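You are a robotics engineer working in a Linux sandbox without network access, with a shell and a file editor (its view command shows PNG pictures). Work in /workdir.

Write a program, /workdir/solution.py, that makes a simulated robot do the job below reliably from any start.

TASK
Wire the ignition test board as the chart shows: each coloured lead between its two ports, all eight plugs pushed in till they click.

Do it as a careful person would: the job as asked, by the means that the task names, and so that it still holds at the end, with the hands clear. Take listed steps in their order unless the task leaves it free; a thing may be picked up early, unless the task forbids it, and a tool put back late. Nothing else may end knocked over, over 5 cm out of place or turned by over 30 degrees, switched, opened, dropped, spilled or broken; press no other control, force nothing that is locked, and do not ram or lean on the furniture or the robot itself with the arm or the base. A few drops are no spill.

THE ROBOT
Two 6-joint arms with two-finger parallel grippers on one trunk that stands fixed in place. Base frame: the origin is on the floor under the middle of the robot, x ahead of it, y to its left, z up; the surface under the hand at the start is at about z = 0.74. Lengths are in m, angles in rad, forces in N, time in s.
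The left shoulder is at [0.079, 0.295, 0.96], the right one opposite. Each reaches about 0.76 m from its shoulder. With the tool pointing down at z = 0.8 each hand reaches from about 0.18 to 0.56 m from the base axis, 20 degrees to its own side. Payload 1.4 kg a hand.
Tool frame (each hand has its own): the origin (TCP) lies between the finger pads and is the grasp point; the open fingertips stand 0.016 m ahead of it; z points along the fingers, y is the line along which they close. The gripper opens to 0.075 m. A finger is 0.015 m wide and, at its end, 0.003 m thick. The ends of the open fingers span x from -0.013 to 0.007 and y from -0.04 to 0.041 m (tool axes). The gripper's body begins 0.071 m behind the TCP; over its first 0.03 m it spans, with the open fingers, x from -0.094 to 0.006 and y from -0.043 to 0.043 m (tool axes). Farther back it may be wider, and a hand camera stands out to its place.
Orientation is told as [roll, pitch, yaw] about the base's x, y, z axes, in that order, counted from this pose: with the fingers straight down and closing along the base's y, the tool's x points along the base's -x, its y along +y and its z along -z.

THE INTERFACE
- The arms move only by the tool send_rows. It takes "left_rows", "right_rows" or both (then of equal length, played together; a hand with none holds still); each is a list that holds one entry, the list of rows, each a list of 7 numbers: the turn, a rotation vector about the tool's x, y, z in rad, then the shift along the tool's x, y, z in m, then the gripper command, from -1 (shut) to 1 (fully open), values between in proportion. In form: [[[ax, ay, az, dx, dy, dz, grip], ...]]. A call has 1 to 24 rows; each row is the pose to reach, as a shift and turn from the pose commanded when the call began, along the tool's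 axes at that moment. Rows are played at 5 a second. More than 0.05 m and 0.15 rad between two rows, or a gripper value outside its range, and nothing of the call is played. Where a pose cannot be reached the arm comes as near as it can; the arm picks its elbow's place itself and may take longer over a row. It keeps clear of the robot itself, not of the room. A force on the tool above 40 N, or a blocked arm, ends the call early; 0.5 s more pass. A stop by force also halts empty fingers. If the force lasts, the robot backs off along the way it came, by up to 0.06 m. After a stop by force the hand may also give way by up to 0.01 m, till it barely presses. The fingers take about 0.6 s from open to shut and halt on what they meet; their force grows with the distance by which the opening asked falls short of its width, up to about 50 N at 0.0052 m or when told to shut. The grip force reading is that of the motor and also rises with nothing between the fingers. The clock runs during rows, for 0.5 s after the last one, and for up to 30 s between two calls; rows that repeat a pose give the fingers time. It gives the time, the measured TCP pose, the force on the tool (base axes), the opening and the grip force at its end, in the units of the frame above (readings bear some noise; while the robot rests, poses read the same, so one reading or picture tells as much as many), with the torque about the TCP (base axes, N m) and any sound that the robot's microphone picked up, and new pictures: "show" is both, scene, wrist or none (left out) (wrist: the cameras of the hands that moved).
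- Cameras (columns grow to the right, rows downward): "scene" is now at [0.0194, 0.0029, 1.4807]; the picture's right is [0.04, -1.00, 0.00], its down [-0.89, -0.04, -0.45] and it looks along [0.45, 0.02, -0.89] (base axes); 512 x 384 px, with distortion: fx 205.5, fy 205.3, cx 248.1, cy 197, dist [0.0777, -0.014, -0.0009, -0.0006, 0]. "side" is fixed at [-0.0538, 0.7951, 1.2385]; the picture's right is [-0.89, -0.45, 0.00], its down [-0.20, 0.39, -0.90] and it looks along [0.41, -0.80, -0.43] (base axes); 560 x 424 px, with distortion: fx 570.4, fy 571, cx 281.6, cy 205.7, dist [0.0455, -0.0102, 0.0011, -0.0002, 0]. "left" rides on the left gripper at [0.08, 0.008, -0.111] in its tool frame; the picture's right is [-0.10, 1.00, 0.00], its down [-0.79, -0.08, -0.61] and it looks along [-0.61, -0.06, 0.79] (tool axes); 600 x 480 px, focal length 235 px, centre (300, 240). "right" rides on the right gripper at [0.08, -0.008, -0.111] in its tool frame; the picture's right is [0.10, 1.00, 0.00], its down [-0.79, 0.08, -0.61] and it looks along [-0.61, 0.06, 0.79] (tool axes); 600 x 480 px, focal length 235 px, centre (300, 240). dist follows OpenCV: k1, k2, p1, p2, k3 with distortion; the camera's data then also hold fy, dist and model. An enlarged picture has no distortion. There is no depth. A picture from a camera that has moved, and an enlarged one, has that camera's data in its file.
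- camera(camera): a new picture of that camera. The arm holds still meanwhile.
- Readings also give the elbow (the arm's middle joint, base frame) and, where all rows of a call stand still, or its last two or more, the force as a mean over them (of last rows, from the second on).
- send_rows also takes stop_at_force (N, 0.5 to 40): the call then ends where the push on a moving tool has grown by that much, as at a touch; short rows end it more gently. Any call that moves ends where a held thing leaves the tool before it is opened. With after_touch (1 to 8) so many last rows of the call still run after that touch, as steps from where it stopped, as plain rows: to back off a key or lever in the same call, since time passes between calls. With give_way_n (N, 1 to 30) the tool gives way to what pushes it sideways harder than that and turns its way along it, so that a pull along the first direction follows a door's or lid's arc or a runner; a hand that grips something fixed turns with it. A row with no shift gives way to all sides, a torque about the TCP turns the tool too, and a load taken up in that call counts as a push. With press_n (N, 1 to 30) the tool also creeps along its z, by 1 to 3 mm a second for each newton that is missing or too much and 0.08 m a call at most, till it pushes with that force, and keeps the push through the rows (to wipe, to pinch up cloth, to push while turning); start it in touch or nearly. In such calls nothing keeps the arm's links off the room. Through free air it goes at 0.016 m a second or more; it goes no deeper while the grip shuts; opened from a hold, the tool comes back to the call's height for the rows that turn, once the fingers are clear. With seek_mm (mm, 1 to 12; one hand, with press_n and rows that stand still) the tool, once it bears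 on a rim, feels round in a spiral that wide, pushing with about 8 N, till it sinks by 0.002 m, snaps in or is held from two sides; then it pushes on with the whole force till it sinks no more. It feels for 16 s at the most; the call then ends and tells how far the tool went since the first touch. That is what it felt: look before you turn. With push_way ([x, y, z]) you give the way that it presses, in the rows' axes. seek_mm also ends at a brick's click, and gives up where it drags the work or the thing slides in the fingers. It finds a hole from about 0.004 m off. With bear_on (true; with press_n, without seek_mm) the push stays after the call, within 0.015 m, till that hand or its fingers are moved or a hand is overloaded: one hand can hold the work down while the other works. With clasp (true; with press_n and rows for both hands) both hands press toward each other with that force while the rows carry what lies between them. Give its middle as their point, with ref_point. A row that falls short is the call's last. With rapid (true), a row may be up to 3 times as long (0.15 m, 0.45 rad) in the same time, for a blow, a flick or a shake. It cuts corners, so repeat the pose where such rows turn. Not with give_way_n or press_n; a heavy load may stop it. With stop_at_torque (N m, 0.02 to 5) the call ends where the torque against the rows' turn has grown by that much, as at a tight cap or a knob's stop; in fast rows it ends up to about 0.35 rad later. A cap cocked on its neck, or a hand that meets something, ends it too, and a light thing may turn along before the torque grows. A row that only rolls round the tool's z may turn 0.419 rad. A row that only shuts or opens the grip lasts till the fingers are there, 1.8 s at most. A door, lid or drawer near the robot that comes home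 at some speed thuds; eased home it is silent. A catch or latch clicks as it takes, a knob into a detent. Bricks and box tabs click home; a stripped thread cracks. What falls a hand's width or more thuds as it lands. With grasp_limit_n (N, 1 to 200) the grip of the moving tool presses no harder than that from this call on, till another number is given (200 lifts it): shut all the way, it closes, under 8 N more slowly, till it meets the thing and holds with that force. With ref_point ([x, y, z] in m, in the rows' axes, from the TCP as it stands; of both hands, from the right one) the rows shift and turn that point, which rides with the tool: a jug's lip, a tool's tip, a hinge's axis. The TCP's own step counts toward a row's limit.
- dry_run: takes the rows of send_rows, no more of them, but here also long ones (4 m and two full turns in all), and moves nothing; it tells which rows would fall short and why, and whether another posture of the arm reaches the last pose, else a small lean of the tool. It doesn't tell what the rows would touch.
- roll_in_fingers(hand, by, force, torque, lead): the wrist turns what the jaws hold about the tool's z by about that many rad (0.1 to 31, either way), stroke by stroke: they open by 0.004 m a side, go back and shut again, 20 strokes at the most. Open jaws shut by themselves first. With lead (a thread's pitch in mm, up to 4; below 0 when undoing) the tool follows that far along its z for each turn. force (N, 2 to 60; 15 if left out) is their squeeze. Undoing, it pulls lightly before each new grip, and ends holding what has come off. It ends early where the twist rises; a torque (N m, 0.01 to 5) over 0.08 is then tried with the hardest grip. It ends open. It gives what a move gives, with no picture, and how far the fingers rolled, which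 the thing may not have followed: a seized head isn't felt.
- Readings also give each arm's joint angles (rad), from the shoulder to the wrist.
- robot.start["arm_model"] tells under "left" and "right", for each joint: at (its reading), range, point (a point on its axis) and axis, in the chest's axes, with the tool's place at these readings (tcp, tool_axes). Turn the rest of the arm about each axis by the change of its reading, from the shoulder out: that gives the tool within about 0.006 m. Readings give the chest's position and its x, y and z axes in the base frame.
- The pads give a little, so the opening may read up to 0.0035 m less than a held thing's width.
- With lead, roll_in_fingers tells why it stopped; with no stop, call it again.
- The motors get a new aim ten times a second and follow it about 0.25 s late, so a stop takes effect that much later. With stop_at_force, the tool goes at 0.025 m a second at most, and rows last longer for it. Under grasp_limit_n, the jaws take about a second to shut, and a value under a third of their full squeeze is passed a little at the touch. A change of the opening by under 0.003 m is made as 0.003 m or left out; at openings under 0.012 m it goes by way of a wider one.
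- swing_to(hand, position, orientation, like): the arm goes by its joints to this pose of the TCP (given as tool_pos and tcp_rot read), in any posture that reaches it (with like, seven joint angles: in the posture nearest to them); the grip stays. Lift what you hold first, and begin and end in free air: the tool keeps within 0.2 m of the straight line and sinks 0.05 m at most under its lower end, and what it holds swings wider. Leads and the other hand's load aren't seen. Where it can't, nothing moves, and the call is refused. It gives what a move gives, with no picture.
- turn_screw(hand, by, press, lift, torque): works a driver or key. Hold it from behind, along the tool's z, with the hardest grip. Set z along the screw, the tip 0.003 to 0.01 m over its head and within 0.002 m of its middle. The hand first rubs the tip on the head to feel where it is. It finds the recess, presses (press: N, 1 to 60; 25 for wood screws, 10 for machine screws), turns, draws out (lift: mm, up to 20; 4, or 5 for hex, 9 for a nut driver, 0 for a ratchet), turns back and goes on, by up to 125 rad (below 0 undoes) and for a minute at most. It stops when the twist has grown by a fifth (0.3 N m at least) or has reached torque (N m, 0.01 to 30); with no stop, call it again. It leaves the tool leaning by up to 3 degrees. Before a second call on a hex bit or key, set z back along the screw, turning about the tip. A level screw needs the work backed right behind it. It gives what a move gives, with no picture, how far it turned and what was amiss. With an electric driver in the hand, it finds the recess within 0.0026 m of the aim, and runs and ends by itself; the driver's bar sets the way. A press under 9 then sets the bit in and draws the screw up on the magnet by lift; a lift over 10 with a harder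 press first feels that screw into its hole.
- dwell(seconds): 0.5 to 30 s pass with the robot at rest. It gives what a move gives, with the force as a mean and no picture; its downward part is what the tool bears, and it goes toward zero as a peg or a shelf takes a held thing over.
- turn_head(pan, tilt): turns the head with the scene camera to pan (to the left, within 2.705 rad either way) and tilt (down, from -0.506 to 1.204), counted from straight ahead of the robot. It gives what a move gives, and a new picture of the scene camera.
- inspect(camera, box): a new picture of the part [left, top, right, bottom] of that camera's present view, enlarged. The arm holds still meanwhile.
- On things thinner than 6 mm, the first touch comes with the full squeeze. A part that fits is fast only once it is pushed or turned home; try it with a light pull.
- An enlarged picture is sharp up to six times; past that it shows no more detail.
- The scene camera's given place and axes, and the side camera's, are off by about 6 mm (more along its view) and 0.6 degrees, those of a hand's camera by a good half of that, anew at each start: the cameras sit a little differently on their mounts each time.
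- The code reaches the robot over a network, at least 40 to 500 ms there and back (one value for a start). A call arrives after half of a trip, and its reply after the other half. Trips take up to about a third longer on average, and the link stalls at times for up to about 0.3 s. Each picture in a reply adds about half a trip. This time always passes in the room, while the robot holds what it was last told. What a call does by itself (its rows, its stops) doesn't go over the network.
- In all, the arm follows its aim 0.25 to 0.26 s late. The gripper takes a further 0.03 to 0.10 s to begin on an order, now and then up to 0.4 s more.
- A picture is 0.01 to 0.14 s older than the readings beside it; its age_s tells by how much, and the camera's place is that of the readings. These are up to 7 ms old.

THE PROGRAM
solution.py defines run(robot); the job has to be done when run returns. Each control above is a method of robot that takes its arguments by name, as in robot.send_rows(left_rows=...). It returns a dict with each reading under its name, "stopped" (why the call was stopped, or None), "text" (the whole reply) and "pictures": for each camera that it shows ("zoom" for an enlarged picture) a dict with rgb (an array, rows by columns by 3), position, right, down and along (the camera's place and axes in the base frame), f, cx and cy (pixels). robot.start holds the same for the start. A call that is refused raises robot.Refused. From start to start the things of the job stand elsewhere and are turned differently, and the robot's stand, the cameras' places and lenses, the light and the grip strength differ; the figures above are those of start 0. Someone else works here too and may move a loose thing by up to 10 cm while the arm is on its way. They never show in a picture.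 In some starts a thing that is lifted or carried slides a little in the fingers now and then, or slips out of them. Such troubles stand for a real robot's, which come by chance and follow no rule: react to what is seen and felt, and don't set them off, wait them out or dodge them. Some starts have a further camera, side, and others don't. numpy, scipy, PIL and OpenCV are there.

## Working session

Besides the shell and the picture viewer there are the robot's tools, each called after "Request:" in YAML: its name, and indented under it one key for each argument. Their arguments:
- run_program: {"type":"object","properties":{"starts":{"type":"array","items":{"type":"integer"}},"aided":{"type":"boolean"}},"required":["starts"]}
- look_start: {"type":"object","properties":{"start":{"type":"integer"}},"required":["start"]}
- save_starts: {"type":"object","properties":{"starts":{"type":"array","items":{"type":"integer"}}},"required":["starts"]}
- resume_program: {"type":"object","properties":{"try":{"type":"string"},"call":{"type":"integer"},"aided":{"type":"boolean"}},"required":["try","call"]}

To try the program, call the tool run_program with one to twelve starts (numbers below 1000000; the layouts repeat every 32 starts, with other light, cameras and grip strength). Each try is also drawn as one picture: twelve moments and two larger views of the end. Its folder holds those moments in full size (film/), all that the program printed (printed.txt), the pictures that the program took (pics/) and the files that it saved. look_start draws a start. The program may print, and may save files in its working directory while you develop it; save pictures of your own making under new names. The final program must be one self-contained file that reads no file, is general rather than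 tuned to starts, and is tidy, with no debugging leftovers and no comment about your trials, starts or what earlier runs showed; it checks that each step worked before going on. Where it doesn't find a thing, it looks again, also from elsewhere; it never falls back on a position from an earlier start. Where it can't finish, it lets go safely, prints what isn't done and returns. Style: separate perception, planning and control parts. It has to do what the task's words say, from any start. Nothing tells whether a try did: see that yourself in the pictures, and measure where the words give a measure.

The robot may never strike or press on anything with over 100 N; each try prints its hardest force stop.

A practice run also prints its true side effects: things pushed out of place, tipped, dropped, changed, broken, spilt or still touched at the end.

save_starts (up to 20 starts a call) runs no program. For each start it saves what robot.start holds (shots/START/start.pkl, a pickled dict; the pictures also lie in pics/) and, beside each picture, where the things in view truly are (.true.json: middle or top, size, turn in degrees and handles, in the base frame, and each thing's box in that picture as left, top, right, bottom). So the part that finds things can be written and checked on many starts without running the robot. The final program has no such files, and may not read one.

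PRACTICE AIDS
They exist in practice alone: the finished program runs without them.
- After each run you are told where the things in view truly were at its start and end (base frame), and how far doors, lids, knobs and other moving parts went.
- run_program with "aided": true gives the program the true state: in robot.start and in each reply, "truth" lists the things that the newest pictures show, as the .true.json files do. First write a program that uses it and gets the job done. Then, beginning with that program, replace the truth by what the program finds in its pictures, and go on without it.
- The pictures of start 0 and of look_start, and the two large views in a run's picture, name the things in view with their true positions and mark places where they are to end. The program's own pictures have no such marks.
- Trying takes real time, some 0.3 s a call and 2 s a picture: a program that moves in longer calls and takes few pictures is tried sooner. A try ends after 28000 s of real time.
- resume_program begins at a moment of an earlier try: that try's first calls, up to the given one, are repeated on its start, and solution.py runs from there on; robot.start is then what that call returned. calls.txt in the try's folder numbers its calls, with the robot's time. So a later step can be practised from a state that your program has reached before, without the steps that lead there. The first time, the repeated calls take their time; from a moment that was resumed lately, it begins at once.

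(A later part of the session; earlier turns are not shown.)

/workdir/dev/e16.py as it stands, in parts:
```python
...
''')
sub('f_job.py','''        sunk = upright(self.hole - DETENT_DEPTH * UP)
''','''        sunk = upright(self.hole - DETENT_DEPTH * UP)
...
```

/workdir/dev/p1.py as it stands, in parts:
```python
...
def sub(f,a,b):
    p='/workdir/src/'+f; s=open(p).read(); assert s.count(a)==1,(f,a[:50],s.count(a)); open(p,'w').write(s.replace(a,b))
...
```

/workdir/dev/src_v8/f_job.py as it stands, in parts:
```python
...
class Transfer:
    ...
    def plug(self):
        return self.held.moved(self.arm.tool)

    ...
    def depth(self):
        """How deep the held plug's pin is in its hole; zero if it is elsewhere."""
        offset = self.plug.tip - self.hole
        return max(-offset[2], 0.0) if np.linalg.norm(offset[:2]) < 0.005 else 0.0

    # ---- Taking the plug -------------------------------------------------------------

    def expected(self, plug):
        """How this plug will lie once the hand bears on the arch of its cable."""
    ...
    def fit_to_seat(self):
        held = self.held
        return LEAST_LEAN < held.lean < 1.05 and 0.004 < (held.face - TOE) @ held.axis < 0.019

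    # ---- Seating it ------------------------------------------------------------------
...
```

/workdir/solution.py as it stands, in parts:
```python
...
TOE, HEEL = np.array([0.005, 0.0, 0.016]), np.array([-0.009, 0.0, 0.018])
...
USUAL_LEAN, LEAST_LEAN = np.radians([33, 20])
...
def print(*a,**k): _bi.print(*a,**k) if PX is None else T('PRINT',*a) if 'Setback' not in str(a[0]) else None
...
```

Request:
run_program:
  starts: [138,139,140,141,142,143,144,145,146,147,148,149]
  aided: true

```text
start 138: the program ran to its end; ended at 671 s after 399 calls; force stops 0; side effects: none; picture: runs/053_start138/film.png
truly, at the start (base frame, m): red lead middle [0.284, -0.019, 0.742]; red bullet plug middle [0.284, 0.18, 0.746], turned 8.0 degrees; red bullet plug middle [0.283, -0.218, 0.746], turned 179.0 degrees; white lead middle [0.326, -0.029, 0.742]; white bullet plug middle [0.339, 0.129, 0.746], turned 174.0 degrees; white bullet plug middle [0.313, -0.188, 0.746], turned 3.0 degrees; yellow lead middle [0.364, -0.031, 0.742]; yellow bullet plug middle [0.37, 0.168, 0.746], turned 176.0 degrees; yellow bullet plug middle [0.358, -0.229, 0.746], turned 159.0 degrees; green lead middle [0.404, -0.01, 0.742]; green bullet plug middle [0.402, 0.149, 0.746], turned 2.0 degrees; green bullet plug middle [0.406, -0.169, 0.746], turned 12.0 degrees; case dowel middle [0.39, 0.35, 0.754], turned 90.0 degrees; thrust washer middle [0.332, 0.35, 0.748], turned 90.0 degrees; countershaft middle [0.5, 0.345, 0.795], turned 90.0 degrees; shift drum middle [0.45, 0.395, 0.791], turned 90.0 degrees
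truly, at the end (base frame, m): red lead middle [0.493, 0.141, 0.886]; red bullet plug middle [0.483, 0.238, 0.786], turned 175.0 degrees; red bullet plug middle [0.483, 0.053, 0.786], turned -79.0 degrees; white lead middle [0.49, 0.118, 0.873]; white bullet plug middle [0.483, 0.162, 0.786], turned -176.0 degrees; white bullet plug middle [0.483, 0.091, 0.786], turned -80.0 degrees; yellow lead middle [0.516, -0.106, 0.873]; yellow bullet plug middle [0.483, -0.023, 0.786], turned -132.0 degrees; yellow bullet plug middle [0.483, -0.207, 0.786], turned 6.0 degrees; green lead middle [0.489, -0.09, 0.875]; green bullet plug middle [0.483, -0.061, 0.786], turned -101.0 degrees; green bullet plug middle [0.483, -0.13, 0.786], turned 13.0 degrees; shift drum middle [0.45, 0.395, 0.791], turned 90.0 degrees; blue work t-shirt middle [0.468, -0.407, 0.783], its own corners (two of the hem, then the upper outer ends) [[0.585, -0.441, 0.742], [0.515, -0.3, 0.742], [0.464, -0.329, 0.749], [0.493, -0.449, 0.741]], the middle of its top edge [0.401, -0.303, 0.745], 12% lying open; case dowel middle [0.39, 0.4, 0.754], turned 90.0 degrees; thrust washer middle [0.332, 0.4, 0.748], turned 90.0 degrees
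seated 8 calls 400 setbacks 0 rests 1

start 139: the program ran to its end; ended at 628 s after 526 calls; force stops 1, the hardest at 40 N; side effects: none; picture: runs/053_start139/film.png
truly, at the start (base frame, m): red lead middle [0.285, 0.042, 0.742]; red bullet plug middle [0.296, 0.241, 0.746], turned 5.0 degrees; red bullet plug middle [0.274, -0.157, 0.746], turned 176.0 degrees; white lead middle [0.343, 0.102, 0.742]; white bullet plug middle [0.343, 0.26, 0.746], turned 178.0 degrees; white bullet plug middle [0.344, -0.057, 0.746], turned 9.0 degrees; yellow lead middle [0.384, 0.021, 0.742]; yellow bullet plug middle [0.375, 0.217, 0.746], turned 175.0 degrees; yellow bullet plug middle [0.427, -0.172, 0.746], turned -171.0 degrees; green lead middle [0.396, 0.018, 0.746]; green bullet plug middle [0.416, 0.175, 0.746], turned 176.0 degrees; green bullet plug middle [0.35, -0.134, 0.746], turned -18.0 degrees; thrust washer middle [0.332, 0.4, 0.748], turned 90.0 degrees; case dowel middle [0.39, 0.4, 0.754], turned 90.0 degrees; countershaft middle [0.5, 0.395, 0.795], turned 90.0 degrees; thrust washer middle [0.332, 0.45, 0.748], turned 90.0 degrees
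truly, at the end (base frame, m): red lead middle [0.488, 0.193, 0.886]; red bullet plug middle [0.483, 0.288, 0.786], turned -177.0 degrees; red bullet plug middle [0.483, 0.103, 0.786], turned -77.0 degrees; white lead middle [0.498, 0.161, 0.866]; white bullet plug middle [0.483, 0.212, 0.786], turned 177.0 degrees; white bullet plug middle [0.483, 0.141, 0.786], turned -52.0 degrees; yellow lead middle [0.503, -0.063, 0.883]; yellow bullet plug middle [0.483, 0.027, 0.786], turned 157.0 degrees; yellow bullet plug middle [0.483, -0.157, 0.786], turned 23.0 degrees; green lead middle [0.492, -0.044, 0.875]; green bullet plug middle [0.483, -0.011, 0.786], turned -136.0 degrees; green bullet plug middle [0.483, -0.08, 0.786], turned -56.0 degrees; shift drum middle [0.45, 0.445, 0.791], turned 90.0 degrees; case dowel middle [0.39, 0.45, 0.754], turned 90.0 degrees; thrust washer middle [0.332, 0.45, 0.748], turned 90.0 degrees; case dowel middle [0.39, 0.4, 0.754], turned 90.0 degrees
seated 8 calls 527 setbacks 1 rests 2

start 140: the program ran to its end; ended at 527 s after 411 calls; force stops 0; side effects: none; picture: runs/053_start140/film.png
truly, at the start (base frame, m): red lead middle [0.363, 0.132, 0.742]; red bullet plug middle [0.374, 0.331, 0.746], turned -2.0 degrees; red bullet plug middle [0.353, -0.067, 0.746], turned 177.0 degrees; white lead middle [0.378, 0.114, 0.744]; white bullet plug middle [0.306, 0.253, 0.746], turned -145.0 degrees; white bullet plug middle [0.415, -0.04, 0.746], turned 10.0 degrees; yellow lead middle [0.423, 0.032, 0.742]; yellow bullet plug middle [0.424, 0.231, 0.746], turned 176.0 degrees; yellow bullet plug middle [0.423, -0.167, 0.746], turned 176.0 degrees; green lead middle [0.46, 0.032, 0.742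]; green bullet plug middle [0.464, 0.191, 0.746], turned 0.0 degrees; green bullet plug middle [0.455, -0.127, 0.746], turned 10.0 degrees; thrust washer middle [0.382, 0.4, 0.748], turned 90.0 degrees; case dowel middle [0.44, 0.4, 0.754], turned 90.0 degrees; blue work t-shirt middle [0.518, -0.357, 0.783], its own corners (two of the hem, then the upper outer ends) [[0.635, -0.391, 0.742], [0.565, -0.25, 0.742], [0.514, -0.279, 0.749], [0.543, -0.399, 0.741]], the middle of its top edge [0.451, -0.253, 0.745], 12% lying open; thrust washer middle [0.382, 0.45, 0.748], turned 90.0 degrees
truly, at the end (base frame, m): red lead middle [0.546, 0.189, 0.885]; red bullet plug middle [0.533, 0.288, 0.786], turned 178.0 degrees; red bullet plug middle [0.533, 0.103, 0.786], turned -76.0 degrees; white lead middle [0.546, 0.166, 0.871]; white bullet plug middle [0.533, 0.212, 0.786], turned -157.0 degrees; white bullet plug middle [0.533, 0.141, 0.786], turned -68.0 degrees; yellow lead middle [0.548, -0.056, 0.883]; yellow bullet plug middle [0.533, 0.027, 0.786], turned -104.0 degrees; yellow bullet plug middle [0.533, -0.157, 0.786], turned 5.0 degrees; green lead middle [0.543, -0.037, 0.874]; green bullet plug middle [0.533, -0.011, 0.786], turned -126.0 degrees; green bullet plug middle [0.533, -0.08, 0.786], turned 29.0 degrees; shift drum middle [0.5, 0.445, 0.791], turned 90.0 degrees; thrust washer middle [0.382, 0.45, 0.748], turned 90.0 degrees; case dowel middle [0.44, 0.45, 0.754], turned 90.0 degrees; thrust washer middle [0.382, 0.4, 0.748], turned 90.0 degrees
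seated 8 calls 412 setbacks 0 rests 2

start 141: the program ran to its end; ended at 493 s after 390 calls; force stops 0; side effects: none; picture: runs/053_start141/film.png
truly, at the start (base frame, m): red lead middle [0.34, -0.015, 0.742]; red bullet plug middle [0.341, 0.184, 0.746], turned 8.0 degrees; red bullet plug middle [0.338, -0.214, 0.746], turned 179.0 degrees; white lead middle [0.379, 0.072, 0.742]; white bullet plug middle [0.383, 0.231, 0.746], turned 177.0 degrees; white bullet plug middle [0.376, -0.087, 0.746], turned 5.0 degrees; yellow lead middle [0.399, 0.014, 0.742]; yellow bullet plug middle [0.424, 0.212, 0.746], turned 171.0 degrees; yellow bullet plug middle [0.375, -0.183, 0.746], turned 155.0 degrees; green lead middle [0.459, 0.025, 0.742]; green bullet plug middle [0.46, 0.184, 0.746], turned 1.0 degrees; green bullet plug middle [0.459, -0.134, 0.746], turned 11.0 degrees; thrust washer middle [0.382, 0.35, 0.748], turned 90.0 degrees; case dowel middle [0.44, 0.35, 0.754], turned 90.0 degrees; thrust washer middle [0.382, 0.4, 0.748], turned 90.0 degrees; countershaft middle [0.55, 0.345, 0.795], turned 90.0 degrees
truly, at the end (base frame, m): red lead middle [0.55, 0.14, 0.884]; red bullet plug middle [0.533, 0.238, 0.786], turned 176.0 degrees; red bullet plug middle [0.533, 0.053, 0.786], turned -80.0 degrees; white lead middle [0.542, 0.117, 0.872]; white bullet plug middle [0.533, 0.162, 0.786], turned -178.0 degrees; white bullet plug middle [0.533, 0.091, 0.786], turned -82.0 degrees; yellow lead middle [0.549, -0.107, 0.883]; yellow bullet plug middle [0.533, -0.023, 0.786], turned -102.0 degrees; yellow bullet plug middle [0.533, -0.207, 0.786], turned 2.0 degrees; green lead middle [0.542, -0.088, 0.874];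 green bullet plug middle [0.533, -0.061, 0.786], turned -140.0 degrees; green bullet plug middle [0.533, -0.13, 0.786], turned 21.0 degrees; shift drum middle [0.5, 0.395, 0.791], turned 90.0 degrees; thrust washer middle [0.382, 0.4, 0.748], turned 90.0 degrees; case dowel middle [0.44, 0.4, 0.754], turned 90.0 degrees; blue work t-shirt middle [0.518, -0.407, 0.783], its own corners (two of the hem, then the upper outer ends) [[0.635, -0.441, 0.742], [0.565, -0.3, 0.742], [0.514, -0.329, 0.749], [0.543, -0.449, 0.741]], the middle of its top edge [0.451, -0.303, 0.745], 12% lying open
seated 8 calls 391 setbacks 1 rests 2

start 142: the program ran to its end; ended at 581 s after 437 calls; force stops 0; side effects: none; picture: runs/053_start142/film.png
truly, at the start (base frame, m): red lead middle [0.37, 0.076, 0.742]; red bullet plug middle [0.385, 0.274, 0.746], turned 0.0 degrees; red bullet plug middle [0.354, -0.123, 0.746], turned 174.0 degrees; white lead middle [0.39, -0.054, 0.744]; white bullet plug middle [0.414, 0.103, 0.746], turned 162.0 degrees; white bullet plug middle [0.387, -0.213, 0.746], turned 3.0 degrees; yellow lead middle [0.405, 0.006, 0.743]; yellow bullet plug middle [0.37, 0.201, 0.746], turned -179.0 degrees; yellow bullet plug middle [0.424, -0.192, 0.746], turned 8.0 degrees; green lead middle [0.458, 0.005, 0.742]; green bullet plug middle [0.458, 0.164, 0.746], turned 1.0 degrees; green bullet plug middle [0.458, -0.154, 0.746], turned 7.0 degrees; thrust washer middle [0.382, 0.35, 0.748], turned 90.0 degrees; case dowel middle [0.44, 0.35, 0.754], turned 90.0 degrees; countershaft middle [0.55, 0.345, 0.795], turned 90.0 degrees; shift drum middle [0.5, 0.395, 0.791], turned 90.0 degrees
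truly, at the end (base frame, m): red lead middle [0.545, 0.14, 0.885]; red bullet plug middle [0.533, 0.238, 0.786], turned -179.0 degrees; red bullet plug middle [0.533, 0.053, 0.786], turned -72.0 degrees; white lead middle [0.548, 0.117, 0.871]; white bullet plug middle [0.533, 0.162, 0.786], turned -157.0 degrees; white bullet plug middle [0.533, 0.091, 0.786], turned -78.0 degrees; yellow lead middle [0.544, -0.107, 0.885]; yellow bullet plug middle [0.533, -0.023, 0.787], turned -136.0 degrees; yellow bullet plug middle [0.533, -0.207, 0.786], turned 18.0 degrees; green lead middle [0.543, -0.091, 0.875]; green bullet plug middle [0.533, -0.061, 0.786], turned -145.0 degrees; green bullet plug middle [0.533, -0.13, 0.786], turned 4.0 degrees; shift drum middle [0.5, 0.395, 0.791], turned 90.0 degrees; thrust washer middle [0.382, 0.4, 0.748], turned 90.0 degrees; case dowel middle [0.44, 0.4, 0.754], turned 90.0 degrees; blue work t-shirt middle [0.518, -0.407, 0.783], its own corners (two of the hem, then the upper outer ends) [[0.635, -0.441, 0.742], [0.565, -0.3, 0.742], [0.514, -0.329, 0.749], [0.543, -0.449, 0.741]], the middle of its top edge [0.451, -0.303, 0.745], 12% lying open
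seated 8 calls 438 setbacks 0 rests 0

start 143: the program ran to its end; ended at 447 s after 329 calls; force stops 0; side effects: none; picture: runs/053_start143/film.png
truly, at the start (base frame, m): red lead middle [0.304, 0.034, 0.743]; red bullet plug middle [0.346, 0.227, 0.746], turned -7.0 degrees; red bullet plug middle [0.295, -0.16, 0.746], turned -172.0 degrees; white lead middle [0.317, -0.05, 0.744]; white bullet plug middle [0.314, 0.109, 0.746], turned 11.0 degrees; white bullet plug middle [0.319, -0.209, 0.746], turned 178.0 degrees; yellow lead middle [0.311, -0.011, 0.742]; yellow bullet plug middle [0.293, 0.183, 0.746], turned 170.0 degrees; yellow bullet plug middle [0.354, -0.202, 0.746], turned -176.0 degrees; green lead middle [0.396, -0.003, 0.742]; green bullet plug middle [0.39, 0.156, 0.746], turned 3.0 degrees; green bullet plug middle [0.402, -0.162, 0.746], turned 14.0 degrees; blue work t-shirt middle [0.468, -0.457, 0.783], its own corners (two of the hem, then the upper outer ends) [[0.585, -0.491, 0.742], [0.515, -0.35, 0.742], [0.464, -0.379, 0.749], [0.493, -0.499, 0.741]], the middle of its top edge [0.401, -0.353, 0.745], 12% lying open; thrust washer middle [0.332, 0.3, 0.748], turned 90.0 degrees; case dowel middle [0.39, 0.3, 0.754], turned 90.0 degrees; thrust washer middle [0.332, 0.35, 0.748], turned 90.0 degrees
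truly, at the end (base frame, m): red lead middle [0.478, 0.097, 0.884]; red bullet plug middle [0.483, 0.188, 0.786], turned -113.0 degrees; red bullet plug middle [0.483, 0.003, 0.786], turned 177.0 degrees; white lead middle [0.497, 0.061, 0.871]; white bullet plug middle [0.483, 0.112, 0.786], turned 145.0 degrees; white bullet plug middle [0.483, 0.041, 0.786], turned -38.0 degrees; yellow lead middle [0.514, -0.155, 0.875]; yellow bullet plug middle [0.483, -0.073, 0.786], turned -121.0 degrees; yellow bullet plug middle [0.483, -0.257, 0.786], turned 5.0 degrees; green lead middle [0.488, -0.141, 0.875]; green bullet plug middle [0.483, -0.111, 0.786], turned -96.0 degrees; green bullet plug middle [0.483, -0.18, 0.786], turned 5.0 degrees; blue work t-shirt middle [0.468, -0.457, 0.783], its own corners (two of the hem, then the upper outer ends) [[0.585, -0.491, 0.742], [0.515, -0.35, 0.742], [0.464, -0.379, 0.749], [0.493, -0.499, 0.741]], the middle of its top edge [0.401, -0.353, 0.745], 12% lying open; shift drum middle [0.45, 0.345, 0.791], turned 90.0 degrees; case dowel middle [0.39, 0.35, 0.754], turned 90.0 degrees; thrust washer middle [0.332, 0.35, 0.748], turned 90.0 degrees
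seated 8 calls 330 setbacks 0 rests 1

start 144: the program ran to its end; ended at 612 s after 416 calls; force stops 0; side effects: none; picture: runs/053_start144/film.png
truly, at the start (base frame, m): red lead middle [0.306, 0.036, 0.742]; red bullet plug middle [0.297, 0.235, 0.746], turned 11.0 degrees; red bullet plug middle [0.315, -0.163, 0.746], turned -178.0 degrees; white lead middle [0.336, 0.093, 0.742]; white bullet plug middle [0.336, 0.252, 0.746], turned 178.0 degrees; white bullet plug middle [0.336, -0.066, 0.746], turned 7.0 degrees; yellow lead middle [0.374, 0.092, 0.742]; yellow bullet plug middle [0.375, 0.291, 0.746], turned 177.0 degrees; yellow bullet plug middle [0.373, -0.107, 0.746], turned 161.0 degrees; green lead middle [0.407, 0.031, 0.742]; green bullet plug middle [0.405, 0.19, 0.746], turned 2.0 degrees; green bullet plug middle [0.41, -0.128, 0.746], turned 12.0 degrees; case dowel middle [0.39, 0.4, 0.754], turned 90.0 degrees; thrust washer middle [0.332, 0.4, 0.748], turned 90.0 degrees; countershaft middle [0.5, 0.395, 0.795], turned 90.0 degrees; shift drum middle [0.45, 0.445, 0.791], turned 90.0 degrees
truly, at the end (base frame, m): red lead middle [0.489, 0.193, 0.886]; red bullet plug middle [0.483, 0.288, 0.786], turned 178.0 degrees; red bullet plug middle [0.483, 0.103, 0.786], turned -77.0 degrees; white lead middle [0.487, 0.171, 0.875]; white bullet plug middle [0.483, 0.212, 0.786], turned 177.0 degrees; white bullet plug middle [0.483, 0.141, 0.786], turned -25.0 degrees; yellow lead middle [0.498, -0.054, 0.881]; yellow bullet plug middle [0.483, 0.027, 0.786], turned -44.0 degrees; yellow bullet plug middle [0.483, -0.157, 0.786], turned 5.0 degrees; green lead middle [0.488, -0.043, 0.876]; green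 bullet plug middle [0.483, -0.011, 0.786], turned -141.0 degrees; green bullet plug middle [0.483, -0.08, 0.786], turned 32.0 degrees; shift drum middle [0.45, 0.445, 0.791], turned 90.0 degrees; case dowel middle [0.39, 0.45, 0.754], turned 90.0 degrees; thrust washer middle [0.332, 0.45, 0.748], turned 90.0 degrees; case dowel middle [0.39, 0.4, 0.754], turned 90.0 degrees
seated 8 calls 417 setbacks 0 rests 1

start 145: the program ran to its end; ended at 764 s after 552 calls; force stops 0; side effects: none; picture: runs/053_start145/film.png
truly, at the start (base frame, m): red lead middle [0.305, -0.007, 0.742]; red bullet plug middle [0.317, 0.192, 0.746], turned 5.0 degrees; red bullet plug middle [0.293, -0.206, 0.746], turned 176.0 degrees; white lead middle [0.324, -0.032, 0.742]; white bullet plug middle [0.325, 0.127, 0.746], turned 178.0 degrees; white bullet plug middle [0.324, -0.191, 0.746], turned 6.0 degrees; yellow lead middle [0.357, -0.007, 0.742]; yellow bullet plug middle [0.351, 0.192, 0.746], turned 180.0 degrees; yellow bullet plug middle [0.363, -0.206, 0.746], turned 163.0 degrees; green lead middle [0.401, -0.062, 0.742]; green bullet plug middle [0.403, 0.097, 0.746], turned 1.0 degrees; green bullet plug middle [0.4, -0.221, 0.746], turned 11.0 degrees; thrust washer middle [0.332, 0.3, 0.748], turned 90.0 degrees; case dowel middle [0.39, 0.3, 0.754], turned 90.0 degrees; countershaft middle [0.5, 0.295, 0.795], turned 90.0 degrees; thrust washer middle [0.332, 0.35, 0.748], turned 90.0 degrees
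truly, at the end (base frame, m): red lead middle [0.488, 0.087, 0.886]; red bullet plug middle [0.483, 0.188, 0.786], turned 159.0 degrees; red bullet plug middle [0.483, 0.003, 0.786], turned -89.0 degrees; white lead middle [0.494, 0.064, 0.871]; white bullet plug middle [0.483, 0.112, 0.786], turned -170.0 degrees; white bullet plug middle [0.483, 0.041, 0.786], turned -35.0 degrees; yellow lead middle [0.509, -0.156, 0.878]; yellow bullet plug middle [0.483, -0.073, 0.786], turned -146.0 degrees; yellow bullet plug middle [0.483, -0.257, 0.786], turned 23.0 degrees; green lead middle [0.489, -0.142, 0.875]; green bullet plug middle [0.483, -0.111, 0.786], turned -100.0 degrees; green bullet plug middle [0.483, -0.18, 0.786], turned 3.0 degrees; blue work t-shirt middle [0.468, -0.457, 0.783], its own corners (two of the hem, then the upper outer ends) [[0.585, -0.491, 0.742], [0.515, -0.35, 0.742], [0.464, -0.379, 0.749], [0.493, -0.499, 0.741]], the middle of its top edge [0.401, -0.353, 0.745], 12% lying open; shift drum middle [0.45, 0.345, 0.791], turned 90.0 degrees; case dowel middle [0.39, 0.35, 0.754], turned 90.0 degrees; purple marked gear middle [0.32, 0.56, 0.748], turned 90.0 degrees
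seated 8 calls 553 setbacks 1 rests 2

start 146: the program ran to its end; ended at 497 s after 376 calls; force stops 0; side effects: none; picture: runs/053_start146/film.png
truly, at the start (base frame, m): red lead middle [0.304, 0.023, 0.742]; red bullet plug middle [0.304, 0.222, 0.746], turned 8.0 degrees; red bullet plug middle [0.303, -0.176, 0.746], turned 179.0 degrees; white lead middle [0.34, 0.01, 0.742]; white bullet plug middle [0.341, 0.169, 0.746], turned 178.0 degrees; white bullet plug middle [0.34, -0.149, 0.746], turned 7.0 degrees; yellow lead middle [0.371, 0.054, 0.742]; yellow bullet plug middle [0.373, 0.253, 0.746], turned 177.0 degrees; yellow bullet plug middle [0.369, -0.145, 0.746], turned 160.0 degrees; green lead middle [0.414, -0.035, 0.742]; green bullet plug middle [0.411, 0.124, 0.746], turned 2.0 degrees; green bullet plug middle [0.418, -0.194, 0.746], turned 13.0 degrees; thrust washer middle [0.332, 0.35, 0.748], turned 90.0 degrees; case dowel middle [0.39, 0.35, 0.754], turned 90.0 degrees; countershaft middle [0.5, 0.345, 0.795], turned 90.0 degrees; thrust washer middle [0.332, 0.4, 0.748], turned 90.0 degrees
truly, at the end (base frame, m): red lead middle [0.494, 0.14, 0.885]; red bullet plug middle [0.483, 0.238, 0.786], turned -157.0 degrees; red bullet plug middle [0.483, 0.053, 0.786], turned -81.0 degrees; white lead middle [0.491, 0.118, 0.873]; white bullet plug middle [0.483, 0.162, 0.786], turned 175.0 degrees; white bullet plug middle [0.483, 0.091, 0.786], turned -81.0 degrees; yellow lead middle [0.503, -0.114, 0.882]; yellow bullet plug middle [0.483, -0.023, 0.786], turned -141.0 degrees; yellow bullet plug middle [0.483, -0.207, 0.786], turned -4.0 degrees; green lead middle [0.497, -0.088, 0.873];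 green bullet plug middle [0.483, -0.061, 0.786], turned -149.0 degrees; green bullet plug middle [0.483, -0.13, 0.786], turned 23.0 degrees; shift drum middle [0.45, 0.395, 0.791], turned 90.0 degrees; blue work t-shirt middle [0.468, -0.407, 0.783], its own corners (two of the hem, then the upper outer ends) [[0.585, -0.441, 0.742], [0.515, -0.3, 0.742], [0.464, -0.329, 0.749], [0.493, -0.449, 0.741]], the middle of its top edge [0.401, -0.303, 0.745], 12% lying open; case dowel middle [0.39, 0.4, 0.754], turned 90.0 degrees; thrust washer middle [0.332, 0.4, 0.748], turned 90.0 degrees
seated 8 calls 377 setbacks 0 rests 2

start 147: the program ran to its end; ended at 707 s after 445 calls; force stops 1, the hardest at 40 N; side effects: none; picture: runs/053_start147/film.png
truly, at the start (base frame, m): red lead middle [0.341, 0.004, 0.742]; red bullet plug middle [0.34, 0.203, 0.746], turned 9.0 degrees; red bullet plug middle [0.34, -0.195, 0.746], turned 179.0 degrees; white lead middle [0.373, 0.14, 0.742]; white bullet plug middle [0.349, 0.297, 0.746], turned -173.0 degrees; white bullet plug middle [0.398, -0.017, 0.746], turned 16.0 degrees; yellow lead middle [0.413, 0.005, 0.742]; yellow bullet plug middle [0.412, 0.204, 0.746], turned 178.0 degrees; yellow bullet plug middle [0.415, -0.194, 0.746], turned 162.0 degrees; green lead middle [0.448, -0.007, 0.742]; green bullet plug middle [0.447, 0.152, 0.746], turned 2.0 degrees; green bullet plug middle [0.449, -0.166, 0.746], turned 12.0 degrees; blue work t-shirt middle [0.519, -0.407, 0.783], its own corners (two of the hem, then the upper outer ends) [[0.635, -0.441, 0.742], [0.565, -0.299, 0.742], [0.514, -0.329, 0.749], [0.543, -0.449, 0.741]], the middle of its top edge [0.451, -0.303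, 0.745], 12% lying open; thrust washer middle [0.382, 0.35, 0.748], turned 90.0 degrees; case dowel middle [0.44, 0.35, 0.754], turned 90.0 degrees; thrust washer middle [0.382, 0.4, 0.748], turned 90.0 degrees
truly, at the end (base frame, m): red lead middle [0.545, 0.141, 0.886]; red bullet plug middle [0.533, 0.238, 0.786], turned 157.0 degrees; red bullet plug middle [0.533, 0.053, 0.786], turned -35.0 degrees; white lead middle [0.541, 0.121, 0.874]; white bullet plug middle [0.533, 0.162, 0.786], turned -180.0 degrees; white bullet plug middle [0.533, 0.091, 0.786], turned -46.0 degrees; yellow lead middle [0.549, -0.105, 0.883]; yellow bullet plug middle [0.533, -0.023, 0.786], turned -100.0 degrees; yellow bullet plug middle [0.533, -0.207, 0.786], turned 18.0 degrees; green lead middle [0.543, -0.084, 0.873]; green bullet plug middle [0.533, -0.061, 0.786], turned -101.0 degrees; green bullet plug middle [0.533, -0.13, 0.786], turned 19.0 degrees; shift drum middle [0.5, 0.395, 0.791], turned 90.0 degrees; thrust washer middle [0.382, 0.4, 0.748], turned 90.0 degrees; blue work t-shirt middle [0.519, -0.407, 0.783], its own corners (two of the hem, then the upper outer ends) [[0.635, -0.441, 0.742], [0.565, -0.299, 0.742], [0.514, -0.329, 0.749], [0.543, -0.449, 0.741]], the middle of its top edge [0.451, -0.303, 0.745], 12% lying open; case dowel middle [0.44, 0.4, 0.754], turned 90.0 degrees
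seated 8 calls 446 setbacks 0 rests 2

start 148: the program ran to its end; ended at 537 s after 460 calls; force stops 0; side effects: none; picture: runs/053_start148/film.png
truly, at the start (base frame, m): red lead middle [0.359, 0.101, 0.742]; red bullet plug middle [0.363, 0.3, 0.746], turned 7.0 degrees; red bullet plug middle [0.354, -0.098, 0.746], turned 178.0 degrees; white lead middle [0.385, 0.065, 0.742]; white bullet plug middle [0.388, 0.224, 0.746], turned 177.0 degrees; white bullet plug middle [0.383, -0.094, 0.746], turned 6.0 degrees; yellow lead middle [0.429, 0.108, 0.742]; yellow bullet plug middle [0.439, 0.307, 0.746], turned 175.0 degrees; yellow bullet plug middle [0.42, -0.091, 0.746], turned 157.0 degrees; green lead middle [0.448, -0.016, 0.742]; green bullet plug middle [0.436, 0.143, 0.746], turned 5.0 degrees; green bullet plug middle [0.459, -0.174, 0.746], turned 16.0 degrees; thrust washer middle [0.382, 0.4, 0.748], turned 90.0 degrees; case dowel middle [0.44, 0.4, 0.754], turned 90.0 degrees; thrust washer middle [0.382, 0.45, 0.748], turned 90.0 degrees; countershaft middle [0.55, 0.395, 0.795], turned 90.0 degrees
truly, at the end (base frame, m): red lead middle [0.546, 0.19, 0.885]; red bullet plug middle [0.533, 0.288, 0.786], turned 175.0 degrees; red bullet plug middle [0.533, 0.103, 0.786], turned -74.0 degrees; white lead middle [0.543, 0.169, 0.874]; white bullet plug middle [0.533, 0.212, 0.786], turned -180.0 degrees; white bullet plug middle [0.533, 0.141, 0.786], turned -49.0 degrees; yellow lead middle [0.55, -0.055, 0.882]; yellow bullet plug middle [0.533, 0.027, 0.786], turned -88.0 degrees; yellow bullet plug middle [0.533, -0.157, 0.786], turned 2.0 degrees; green lead middle [0.544, -0.037, 0.874]; green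 bullet plug middle [0.533, -0.011, 0.786], turned -131.0 degrees; green bullet plug middle [0.533, -0.08, 0.786], turned 36.0 degrees; shift drum middle [0.5, 0.445, 0.791], turned 90.0 degrees; thrust washer middle [0.382, 0.45, 0.748], turned 90.0 degrees; case dowel middle [0.44, 0.45, 0.754], turned 90.0 degrees; thrust washer middle [0.382, 0.4, 0.748], turned 90.0 degrees
seated 8 calls 461 setbacks 0 rests 2

start 149: the program ran to its end; ended at 618 s after 433 calls; force stops 0; side effects: none; picture: runs/053_start149/film.png
truly, at the start (base frame, m): red lead middle [0.256, 0.038, 0.742]; red bullet plug middle [0.251, 0.237, 0.746], turned 10.0 degrees; red bullet plug middle [0.26, -0.161, 0.746], turned -180.0 degrees; white lead middle [0.285, 0.115, 0.742]; white bullet plug middle [0.292, 0.273, 0.746], turned 176.0 degrees; white bullet plug middle [0.278, -0.044, 0.746], turned 5.0 degrees; yellow lead middle [0.323, 0.043, 0.742]; yellow bullet plug middle [0.328, 0.242, 0.746], turned 176.0 degrees; yellow bullet plug middle [0.318, -0.156, 0.746], turned 159.0 degrees; green lead middle [0.361, 0.071, 0.742]; green bullet plug middle [0.362, 0.23, 0.746], turned 1.0 degrees; green bullet plug middle [0.36, -0.088, 0.746], turned 11.0 degrees; thrust washer middle [0.282, 0.4, 0.748], turned 90.0 degrees; case dowel middle [0.34, 0.4, 0.754], turned 90.0 degrees; blue work t-shirt middle [0.418, -0.357, 0.783], its own corners (two of the hem, then the upper outer ends) [[0.535, -0.391, 0.742], [0.465, -0.25, 0.742], [0.414, -0.279, 0.749], [0.443, -0.399, 0.741]], the middle of its top edge [0.351, -0.253, 0.745], 12% lying open; countershaft middle [0.45, 0.395, 0.795], turned 90.0 degrees
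truly, at the end (base frame, m): red lead middle [0.46, 0.19, 0.881]; red bullet plug middle [0.433, 0.288, 0.786], turned 167.0 degrees; red bullet plug middle [0.433, 0.103, 0.786], turned -38.0 degrees; white lead middle [0.441, 0.165, 0.873]; white bullet plug middle [0.433, 0.212, 0.786], turned 141.0 degrees; white bullet plug middle [0.433, 0.141, 0.786], turned 11.0 degrees; yellow lead middle [0.441, -0.064, 0.885]; yellow bullet plug middle [0.433, 0.027, 0.786], turned -144.0 degrees; yellow bullet plug middle [0.433, -0.157, 0.786], turned -15.0 degrees; green lead middle [0.439, -0.04, 0.875]; green bullet plug middle [0.433, -0.011, 0.786], turned -120.0 degrees; green bullet plug middle [0.433, -0.08, 0.786], turned 33.0 degrees; shift drum middle [0.4, 0.445, 0.791], turned 90.0 degrees; countershaft middle [0.45, 0.395, 0.795], turned 90.0 degrees; case dowel middle [0.34, 0.45, 0.754], turned 90.0 degrees; case dowel middle [0.34, 0.4, 0.754], turned 90.0 degrees
seated 8 calls 434 setbacks 0 rests 1
```

```bash
cd /workdir; for d in runs/053_*; do echo "== $d"; grep -h "SETBACK\|HANDVIEWS\|PRINT\|NOLOC\|TXT" $d/trace.txt | grep -v "All eight\|heard: a s\|heard: a c" | cut -c1-170 | head -8;  grep -h "CHOOSE" $d/trace.txt | grep -v "weak \[\]" | sed 's/truth.*weak/weak/' | cut -c1-140; done; python3 dev/tr.py 053.145 | cut -c1-330;  python3 dev/tr.py 053.139 | cut -c1-330
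```

```text
== runs/053_start138
 47 TXT ['heard: snap']
 83 TXT ['heard: snap']
127 TXT ['heard: snap']
191 TXT ['heard: snap']
230 TXT ['heard: snap']
266 TXT ['heard: snap']
333 TXT ['heard: snap']
393 TXT ['heard: snap']
== runs/053_start139
 45 TXT ['heard: snap']
 85 TXT ['heard: snap']
119 TXT ['heard: snap']
162 TXT ['heard: snap']
200 TXT ['heard: snap']
242 TXT ['heard: snap']
282 TXT ['heard: snap']
288 TXT ['heard: pop']
== runs/053_start140
 46 TXT ['heard: snap']
 84 TXT ['heard: snap']
142 TXT ['heard: snap']
207 TXT ['heard: snap']
248 TXT ['heard: snap']
297 TXT ['heard: snap']
338 TXT ['heard: snap']
405 TXT ['heard: snap']
== runs/053_start141
 46 TXT ['heard: snap']
 86 TXT ['heard: snap']
139 TXT ['heard: snap']
161 SETBACK the plug sits badly in the hand
205 TXT ['heard: snap']
242 TXT ['heard: snap']
276 TXT ['heard: snap']
322 TXT ['heard: snap']
== runs/053_start142
 48 TXT ['heard: snap']
 90 TXT ['heard: snap']
132 TXT ['heard: snap']
166 TXT ['heard: snap']
244 TXT ['stopped in row 13 (right hand): the arm was blocked; the commanded pose is now the measured one']
266 TXT ['heard: snap']
273 TXT ['right hand out of reach, approached as far as the arm can: row 13 (row 13: joint 4 at its end (1 is at the shoulder); short by 0.005 m and 0.017 rad)']
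342 TXT ['heard: snap', 'stopped in row 13 (right hand): the arm was blocked; the commanded pose is now the measured one']
== runs/053_start143
 43 TXT ['heard: snap']
 78 TXT ['heard: snap']
114 TXT ['heard: snap']
150 TXT ['heard: snap']
188 TXT ['heard: snap']
226 TXT ['heard: snap']
267 TXT ['heard: snap']
323 TXT ['heard: snap']
== runs/053_start144
 69 TXT ['heard: snap']
107 TXT ['heard: snap']
146 TXT ['heard: snap']
189 TXT ['heard: snap']
233 TXT ['heard: snap']
316 TXT ['heard: snap']
351 TXT ['heard: snap']
410 TXT ['heard: snap']
== runs/053_start145
 49 TXT ['heard: snap']
 90 TXT ['heard: snap']
216 TXT ['heard: snap']
222 TXT ['heard: pop']
225  NOLOC tip[0.8 -0.2 30.8] tilt[-0.1 0.0] err[-8.7 -6.3 -14.6][-4.5 4.8 1.0]
262 SETBACK the plug did not click
309 TXT ['heard: snap']
343 TXT ['heard: snap']
== runs/053_start146
 43 TXT ['heard: snap']
 79 TXT ['heard: snap']
134 TXT ['heard: snap']
191 TXT ['heard: snap']
235 TXT ['heard: snap']
281 TXT ['heard: snap']
316 TXT ['heard: snap']
370 TXT ['heard: snap']
== runs/053_start147
 44 TXT ['heard: snap']
 80 TXT ['heard: snap']
125 TXT ['heard: snap', 'stopped in row 11 (right hand): the force on the tool passed its limit at 40 N (the readings are from after the stop); the commanded pose is now 
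183 TXT ['heard: snap']
218 TXT ['heard: snap']
256 TXT ['heard: snap']
378 TXT ['heard: snap']
439 TXT ['heard: snap']
== runs/053_start148
 48 TXT ['heard: snap']
 80 TXT ['heard: snap']
118 TXT ['heard: snap']
180 TXT ['heard: snap']
214 TXT ['heard: snap']
258 TXT ['heard: snap']
366 TXT ['heard: snap']
454 TXT ['heard: snap']
== runs/053_start149
 68 TXT ['heard: snap']
100 TXT ['heard: snap']
190 TXT ['heard: snap']
239 TXT ['heard: snap']
282 TXT ['heard: snap']
321 TXT ['heard: snap']
363 TXT ['heard: snap']
427 TXT ['heard: snap']
145 14 rgD (-82,-182)h-93 28/6:h-91d-0 @30[11,5,L30] F8>4 * F22>15t3
145 55 rg5 (-83,45)h136 33/-6:h133d20 @72[12,3,L28] F8>3t3 * F22>14t4
145 96 ryE (-119,-166)h-87 33/0:h-88d-1 @111[12,6,L34] F8>1 F8>1x4 F8>1 F8>1 F8>4x4 F22>10t2 [12,3,L28] F26>11t4 [11,3,L23] no28 * F28s>14t9x6 no28 F28s>14t11x6 222:['heard: pop'] F0 noloc>-40x24 F8>3 F22>5 [12,-1,L36] F26>6t5 [14,0,L42] F28>6t11 [14,1,L45] F0 SB:plug_did_not_click REST(-129,-154) F0>13t56x131
145 273 lrA (-166,222)h85 33/0:h86d-0 @285[10,6,L34] F8>3 * F22>15t3
145 315 lr2 (-156,-22)h-142 28/6:h-144d-5 @327[11,6,L25] F8>5t3 * F22>14t4
145 349 ryE (-125,-167)h-88 -8/-0:h-146d3 @369[11,3,L-8] REST(-184,-248)
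145 377 ryE (-187,-252)h-116 noloc 33/-0:h-114d4 @389[11,7,L33] F8>3 * F22>14t4
145 411 ry4 (-138,35)h134 25/-6:h134d-5!(-1,-0,2,L19) 25/-12:h134d-1 @439[12,4,L30] F8>4 * F22>14
145 468 lwC (-163,159)h87 33/-0:h87d-0 @481[11,5,L33] F8>6 * F22>14t3
145 503 rw1 (-180,63)h172 33/0:h173d1 @517[9,5,L26] F8>4 F22>9 [9,2,L26] F26>10t2 [8,1,L24] * F28>14t5 F28>14t5
139 14 lwC (-140,190)h90 33/0:h90d-1 @26[10,6,L33] F8>5t4 * F22>15t4
139 51 lw1 (-114,-1)h-170 33/-0:h-168d15 @63[14,8,L26] F8>8 * F22>14t3
139 91 rgD (-131,-194)h-111 31/-0:h-108d0 @103[11,5,L31] F8>4 * F22>15
139 125 lg5 (-77,3)h166 25/-6:h166d21 @137[13,9,L25] F8>4 * F22>14t4
139 168 lrA (-187,170)h86 33/0:h87d0 @181[11,6,L33] F8>7 * F22>15
139 206 lr2 (-121,2)h-146 28/12:h-152d9 @223[13,4,L27] F8>3 * F22>14
139 248 ryE (-56,-234)h-73 33/12:h-74d1 @265[11,5,L32] F8>5t2 * F22>14t4x5 F22>14t4x6 F0 288:['heard: pop'] F-6>-33 F8>2 F8>5 F8>1 F8>-0 F8>4x3 F22>6x3 [12,0,L33] F26>6x4 [12,0,L33] F28>7x3 [12,1,L31] F0 F-6 F-12 379:F40! F-18 SB:sticks_in_port_E
139 384 ly4 (-107,51)h113 5/-0:h115d-1 @396[11,5,L7] REST(-147,48)
139 404 ly4 (-147,58)h104 31/0:h104d-0 @416[10,6,L32] F8>8 * F22>15
139 436 ryE (-61,-258)h-145 5/45:h-138d17 @453[13,2,L6] REST(-175,-231)
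139 461 ryE (-183,-228)h179 33/-0:h180d4 @473[12,7,L31] F8>2 F8>0 F8>4x3 * F22>14 F22>15t3
```

```bash
cd /workdir; awk '$1>=276 && $1<=289' runs/053_start139/trace.txt | cut -c1-150; echo; awk '$1>=345 && $1<=381' runs/053_start139/trace.txt | cut -c1-150; echo; awk '$1>=196 && $1<=223' runs/053_start145/trace.txt | cut -c1-150; grep -c "heard: pop" runs/04[5-7]_*/trace.txt runs/05[23]_*/trace.txt | grep -v ":0"
```

```text
277  loc tip[0.2 -0.7 -1.6] tilt[-2.1 -0.4]
278  press 8 slant0.0
279  loc tip[0.2 0.0 -4.8] tilt[-2.4 -0.6]
280  held out11.3 deep4.5 y-0.1 lean30.0 yaw0.2 sh0.66 w10.0 truth-err[0.3 0.1 -0.8] dip89
282 TXT ['heard: snap']
282  press 22 slant0.0
283  loc tip[5.2 0.6 -14.1] tilt[-4.1 -0.6]
285  press 22 slant0.0
286  loc tip[5.8 0.7 -13.6] tilt[-3.6 -0.6]
287  press -0 slant0.0
288 TXT ['heard: pop']
288  press -6 slant0.0

345  held out11.8 deep-0.1 y0.2 lean34.1 yaw-0.0 sh0.72 w10.0 truth-err[0.6 0.0 -0.2] dip79
347  loc tip[-0.8 -0.3 -1.2] tilt[-1.2 -0.2]
348  press 8 slant0.0
349  loc tip[-2.4 -1.4 0.3] tilt[-0.4 0.1]
350  held out11.8 deep-0.3 y0.2 lean33.7 yaw-0.0 sh0.72 w10.0 truth-err[0.5 0.3 -0.8] dip79
352  loc tip[2.1 0.7 5.2] tilt[-0.7 -0.0]
353  held out11.6 deep-0.9 y0.2 lean33.7 yaw-0.0 sh0.77 w10.0 truth-err[1.6 -0.6 -0.1] dip79
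355  loc tip[1.8 0.4 4.2] tilt[-0.7 0.0]
357  loc tip[3.0 0.4 3.6] tilt[-0.9 -0.1]
358  held out11.8 deep-0.3 y0.2 lean33.7 yaw-0.0 sh0.72 w10.0 truth-err[0.8 0.1 -0.9] dip79
360  loc tip[2.5 -0.5 -1.9] tilt[-1.4 -0.3]
361  press 8 slant0.0
362  loc tip[3.4 0.2 -4.5] tilt[-1.4 -0.5]
363  held out11.7 deep-0.0 y0.2 lean33.6 yaw-0.0 sh0.67 w10.0 truth-err[0.3 -0.3 -0.6] dip80
365  press 22 slant0.0
366  loc tip[3.3 0.1 -6.0] tilt[-1.7 -0.6]
367  held out11.7 deep0.0 y0.2 lean33.4 yaw0.0 sh0.66 w10.0 truth-err[0.6 0.0 -1.0] dip80
369  press 26 slant0.0
370  loc tip[3.5 0.2 -6.4] tilt[-2.2 -0.6]
371  held out11.7 deep0.0 y0.2 lean33.3 yaw0.1 sh0.62 w10.0 truth-err[0.6 -0.0 -0.5] dip80
373  press 28 slant0.0
374  loc tip[3.4 0.1 -6.7] tilt[-2.3 -0.6]
375  held out11.5 deep1.0 y0.1 lean30.6 yaw-0.1 sh0.62 w10.0 truth-err[-0.9 -0.0 -0.8] dip80
376  press -0 slant0.0
377  press -6 slant0.0
378  press -12 slant0.0
379 TXT ['stopped in row 6 (right hand): the force on the tool passed its limit at 40 N (the readings are from after the stop); the commanded pose is 
379  press -18 slant0.0
379 SETBACK the plug sticks in port E
380  grip 0.026 0.0259

197  loc tip[-0.3 -0.8 1.9] tilt[1.6 -0.3]
199  loc tip[-1.5 -0.1 2.8] tilt[1.9 -0.2]
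200  held out12.2 deep1.6 y0.2 lean32.8 yaw0.0 sh0.74 w10.6 truth-err[4.4 0.2 -1.2] dip87
202  loc tip[-3.0 -0.1 -2.2] tilt[1.6 -0.3]
203  press 8 slant0.0
204  loc tip[-3.7 -0.2 -3.6] tilt[1.7 -0.2]
205  held out12.0 deep2.8 y0.1 lean29.9 yaw-0.3 sh0.68 w10.6 truth-err[2.5 0.1 -0.7] dip88
207  press 22 slant0.0
208  loc tip[0.1 0.1 -10.4] tilt[-2.4 -0.7]
209  held out11.7 deep3.3 y0.1 lean28.0 yaw-0.3 sh0.51 w10.6 truth-err[1.1 0.2 -1.2] dip87
211  press 26 slant0.0
212  loc tip[1.9 0.0 -10.6] tilt[-4.3 -0.6]
213  held out11.2 deep3.1 y0.1 lean23.1 yaw-0.5 sh0.52 w10.6 truth-err[-0.1 0.3 -0.5] dip87
214  cannot 28 the arm would meet the robot's body; short by 0.008 m
216 TXT ['heard: snap']
216  press 28 slant3.4
217  loc tip[6.0 0.2 -13.9] tilt[-9.4 -0.8]
218  cannot 28 the arm would meet the robot's body; short by 0.008 m
220  press 28 slant3.4
221  loc tip[6.1 0.2 -14.1] tilt[-10.6 -0.8]
222 TXT ['heard: pop']
222  press -0 slant0.0
runs/053_start139/trace.txt:1
runs/053_start145/trace.txt:1
```

```bash
cd /workdir; grep -h " held " runs/04[67]_*/trace.txt runs/05[23]_*/trace.txt | sed 's/.*deep\([-0-9.]*\) .*/\1/' | python3 -c "
import sys,numpy as np; a=np.array([float(x) for x in sys.stdin]); print(len(a),np.percentile(a,[0.5,1,2,5,50,95,99.5]))"; cd dev; cat > e18.py <<'EOF'
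from p1 import *
sub('f_job.py','''        """How deep the held plug's pin is in its hole; zero if it is elsewhere."""
        offset = self.plug.tip - self.hole
        return max(-offset[2], 0.0) if np.linalg.norm(offset[:2]) < 0.005 else 0.0
''','''        """How deep the held plug's pin is in its hole; zero if it is elsewhere.

        The push that makes it click may also shift it in the fingers.
        """
        offset = self.plug.tip - self.hole
        return max(-offset[2], 0.0) if np.linalg.norm(offset[:2]) < (0.015 if self.clicked else 0.005) else 0.0
''')
sub('f_job.py','''        return LEAST_LEAN < held.lean < 1.05 and 0.004 < (held.face - TOE) @ held.axis < 0.019
''','''        return (LEAST_LEAN < held.lean < 1.05 and 0.004 < (held.face - TOE) @ held.axis < 0.019
                and (held.face - HEEL) @ held.camera_side > 0.0005)
''')
EOF
python3 e18.py; cd ..; dev/build.sh final; python3 dev/lint.py; cp solution.py dev/final054.py; rm -rf dev/src_v8; cp -r src dev/src_v8; grep -n "open(\|pickle\|truth\|import " solution.py; grep -n "#" solution.py | grep -v "# ---\|# ===" | cut -c1-130
```

```text
undefined set()
unused set()
long [] 2023
7:import copy
8:from collections import namedtuple
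10:import cv2
11:import numpy as np
12:from scipy.optimize import least_squares
13:from scipy.spatial.transform import Rotation
19:# The board's own frame: origin in the mouth of port 3, x to its back, y to its left.
26:# A plug's pin, body and cable boot as (distance ahead of the body's face, radius).
35:# The hand, in its tool frame.  A finger's end runs from its toe, on the camera's side, to
36:# its heel.  The hand holds a plug aslant, with the pin leaning to the side of the camera,
37:# which so looks squarely at the plug.
54:# Geometry
155:# Perception
556:# Probes round a plug's outline, in mm: ahead of its face, to the side, and beyond the
557:# rim that shows when it is seen aslant.  Those inside should bear its colour.
626:# What scores under SURE may well be a stretch of cable rather than a plug.
857:# Planning
1012:# Holds and their costs.  Those with a small lean, or by the plug's front, serve only to lay it elsewhere.
1189:# Control
Traceback (most recent call last):
  File "<string>", line 2, in <module>
    import sys,numpy as np; a=np.array([float(x) for x in sys.stdin]); print(len(a),np.percentile(a,[0.5,1,2,5,50,95,99.5]))
                                        ~~~~~^^^
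ValueError: could not convert string to float: "374 TXT ['stopped in row 1 (right hand): the held thing left the tool; the commanded pose is now the measured one']\n"
```

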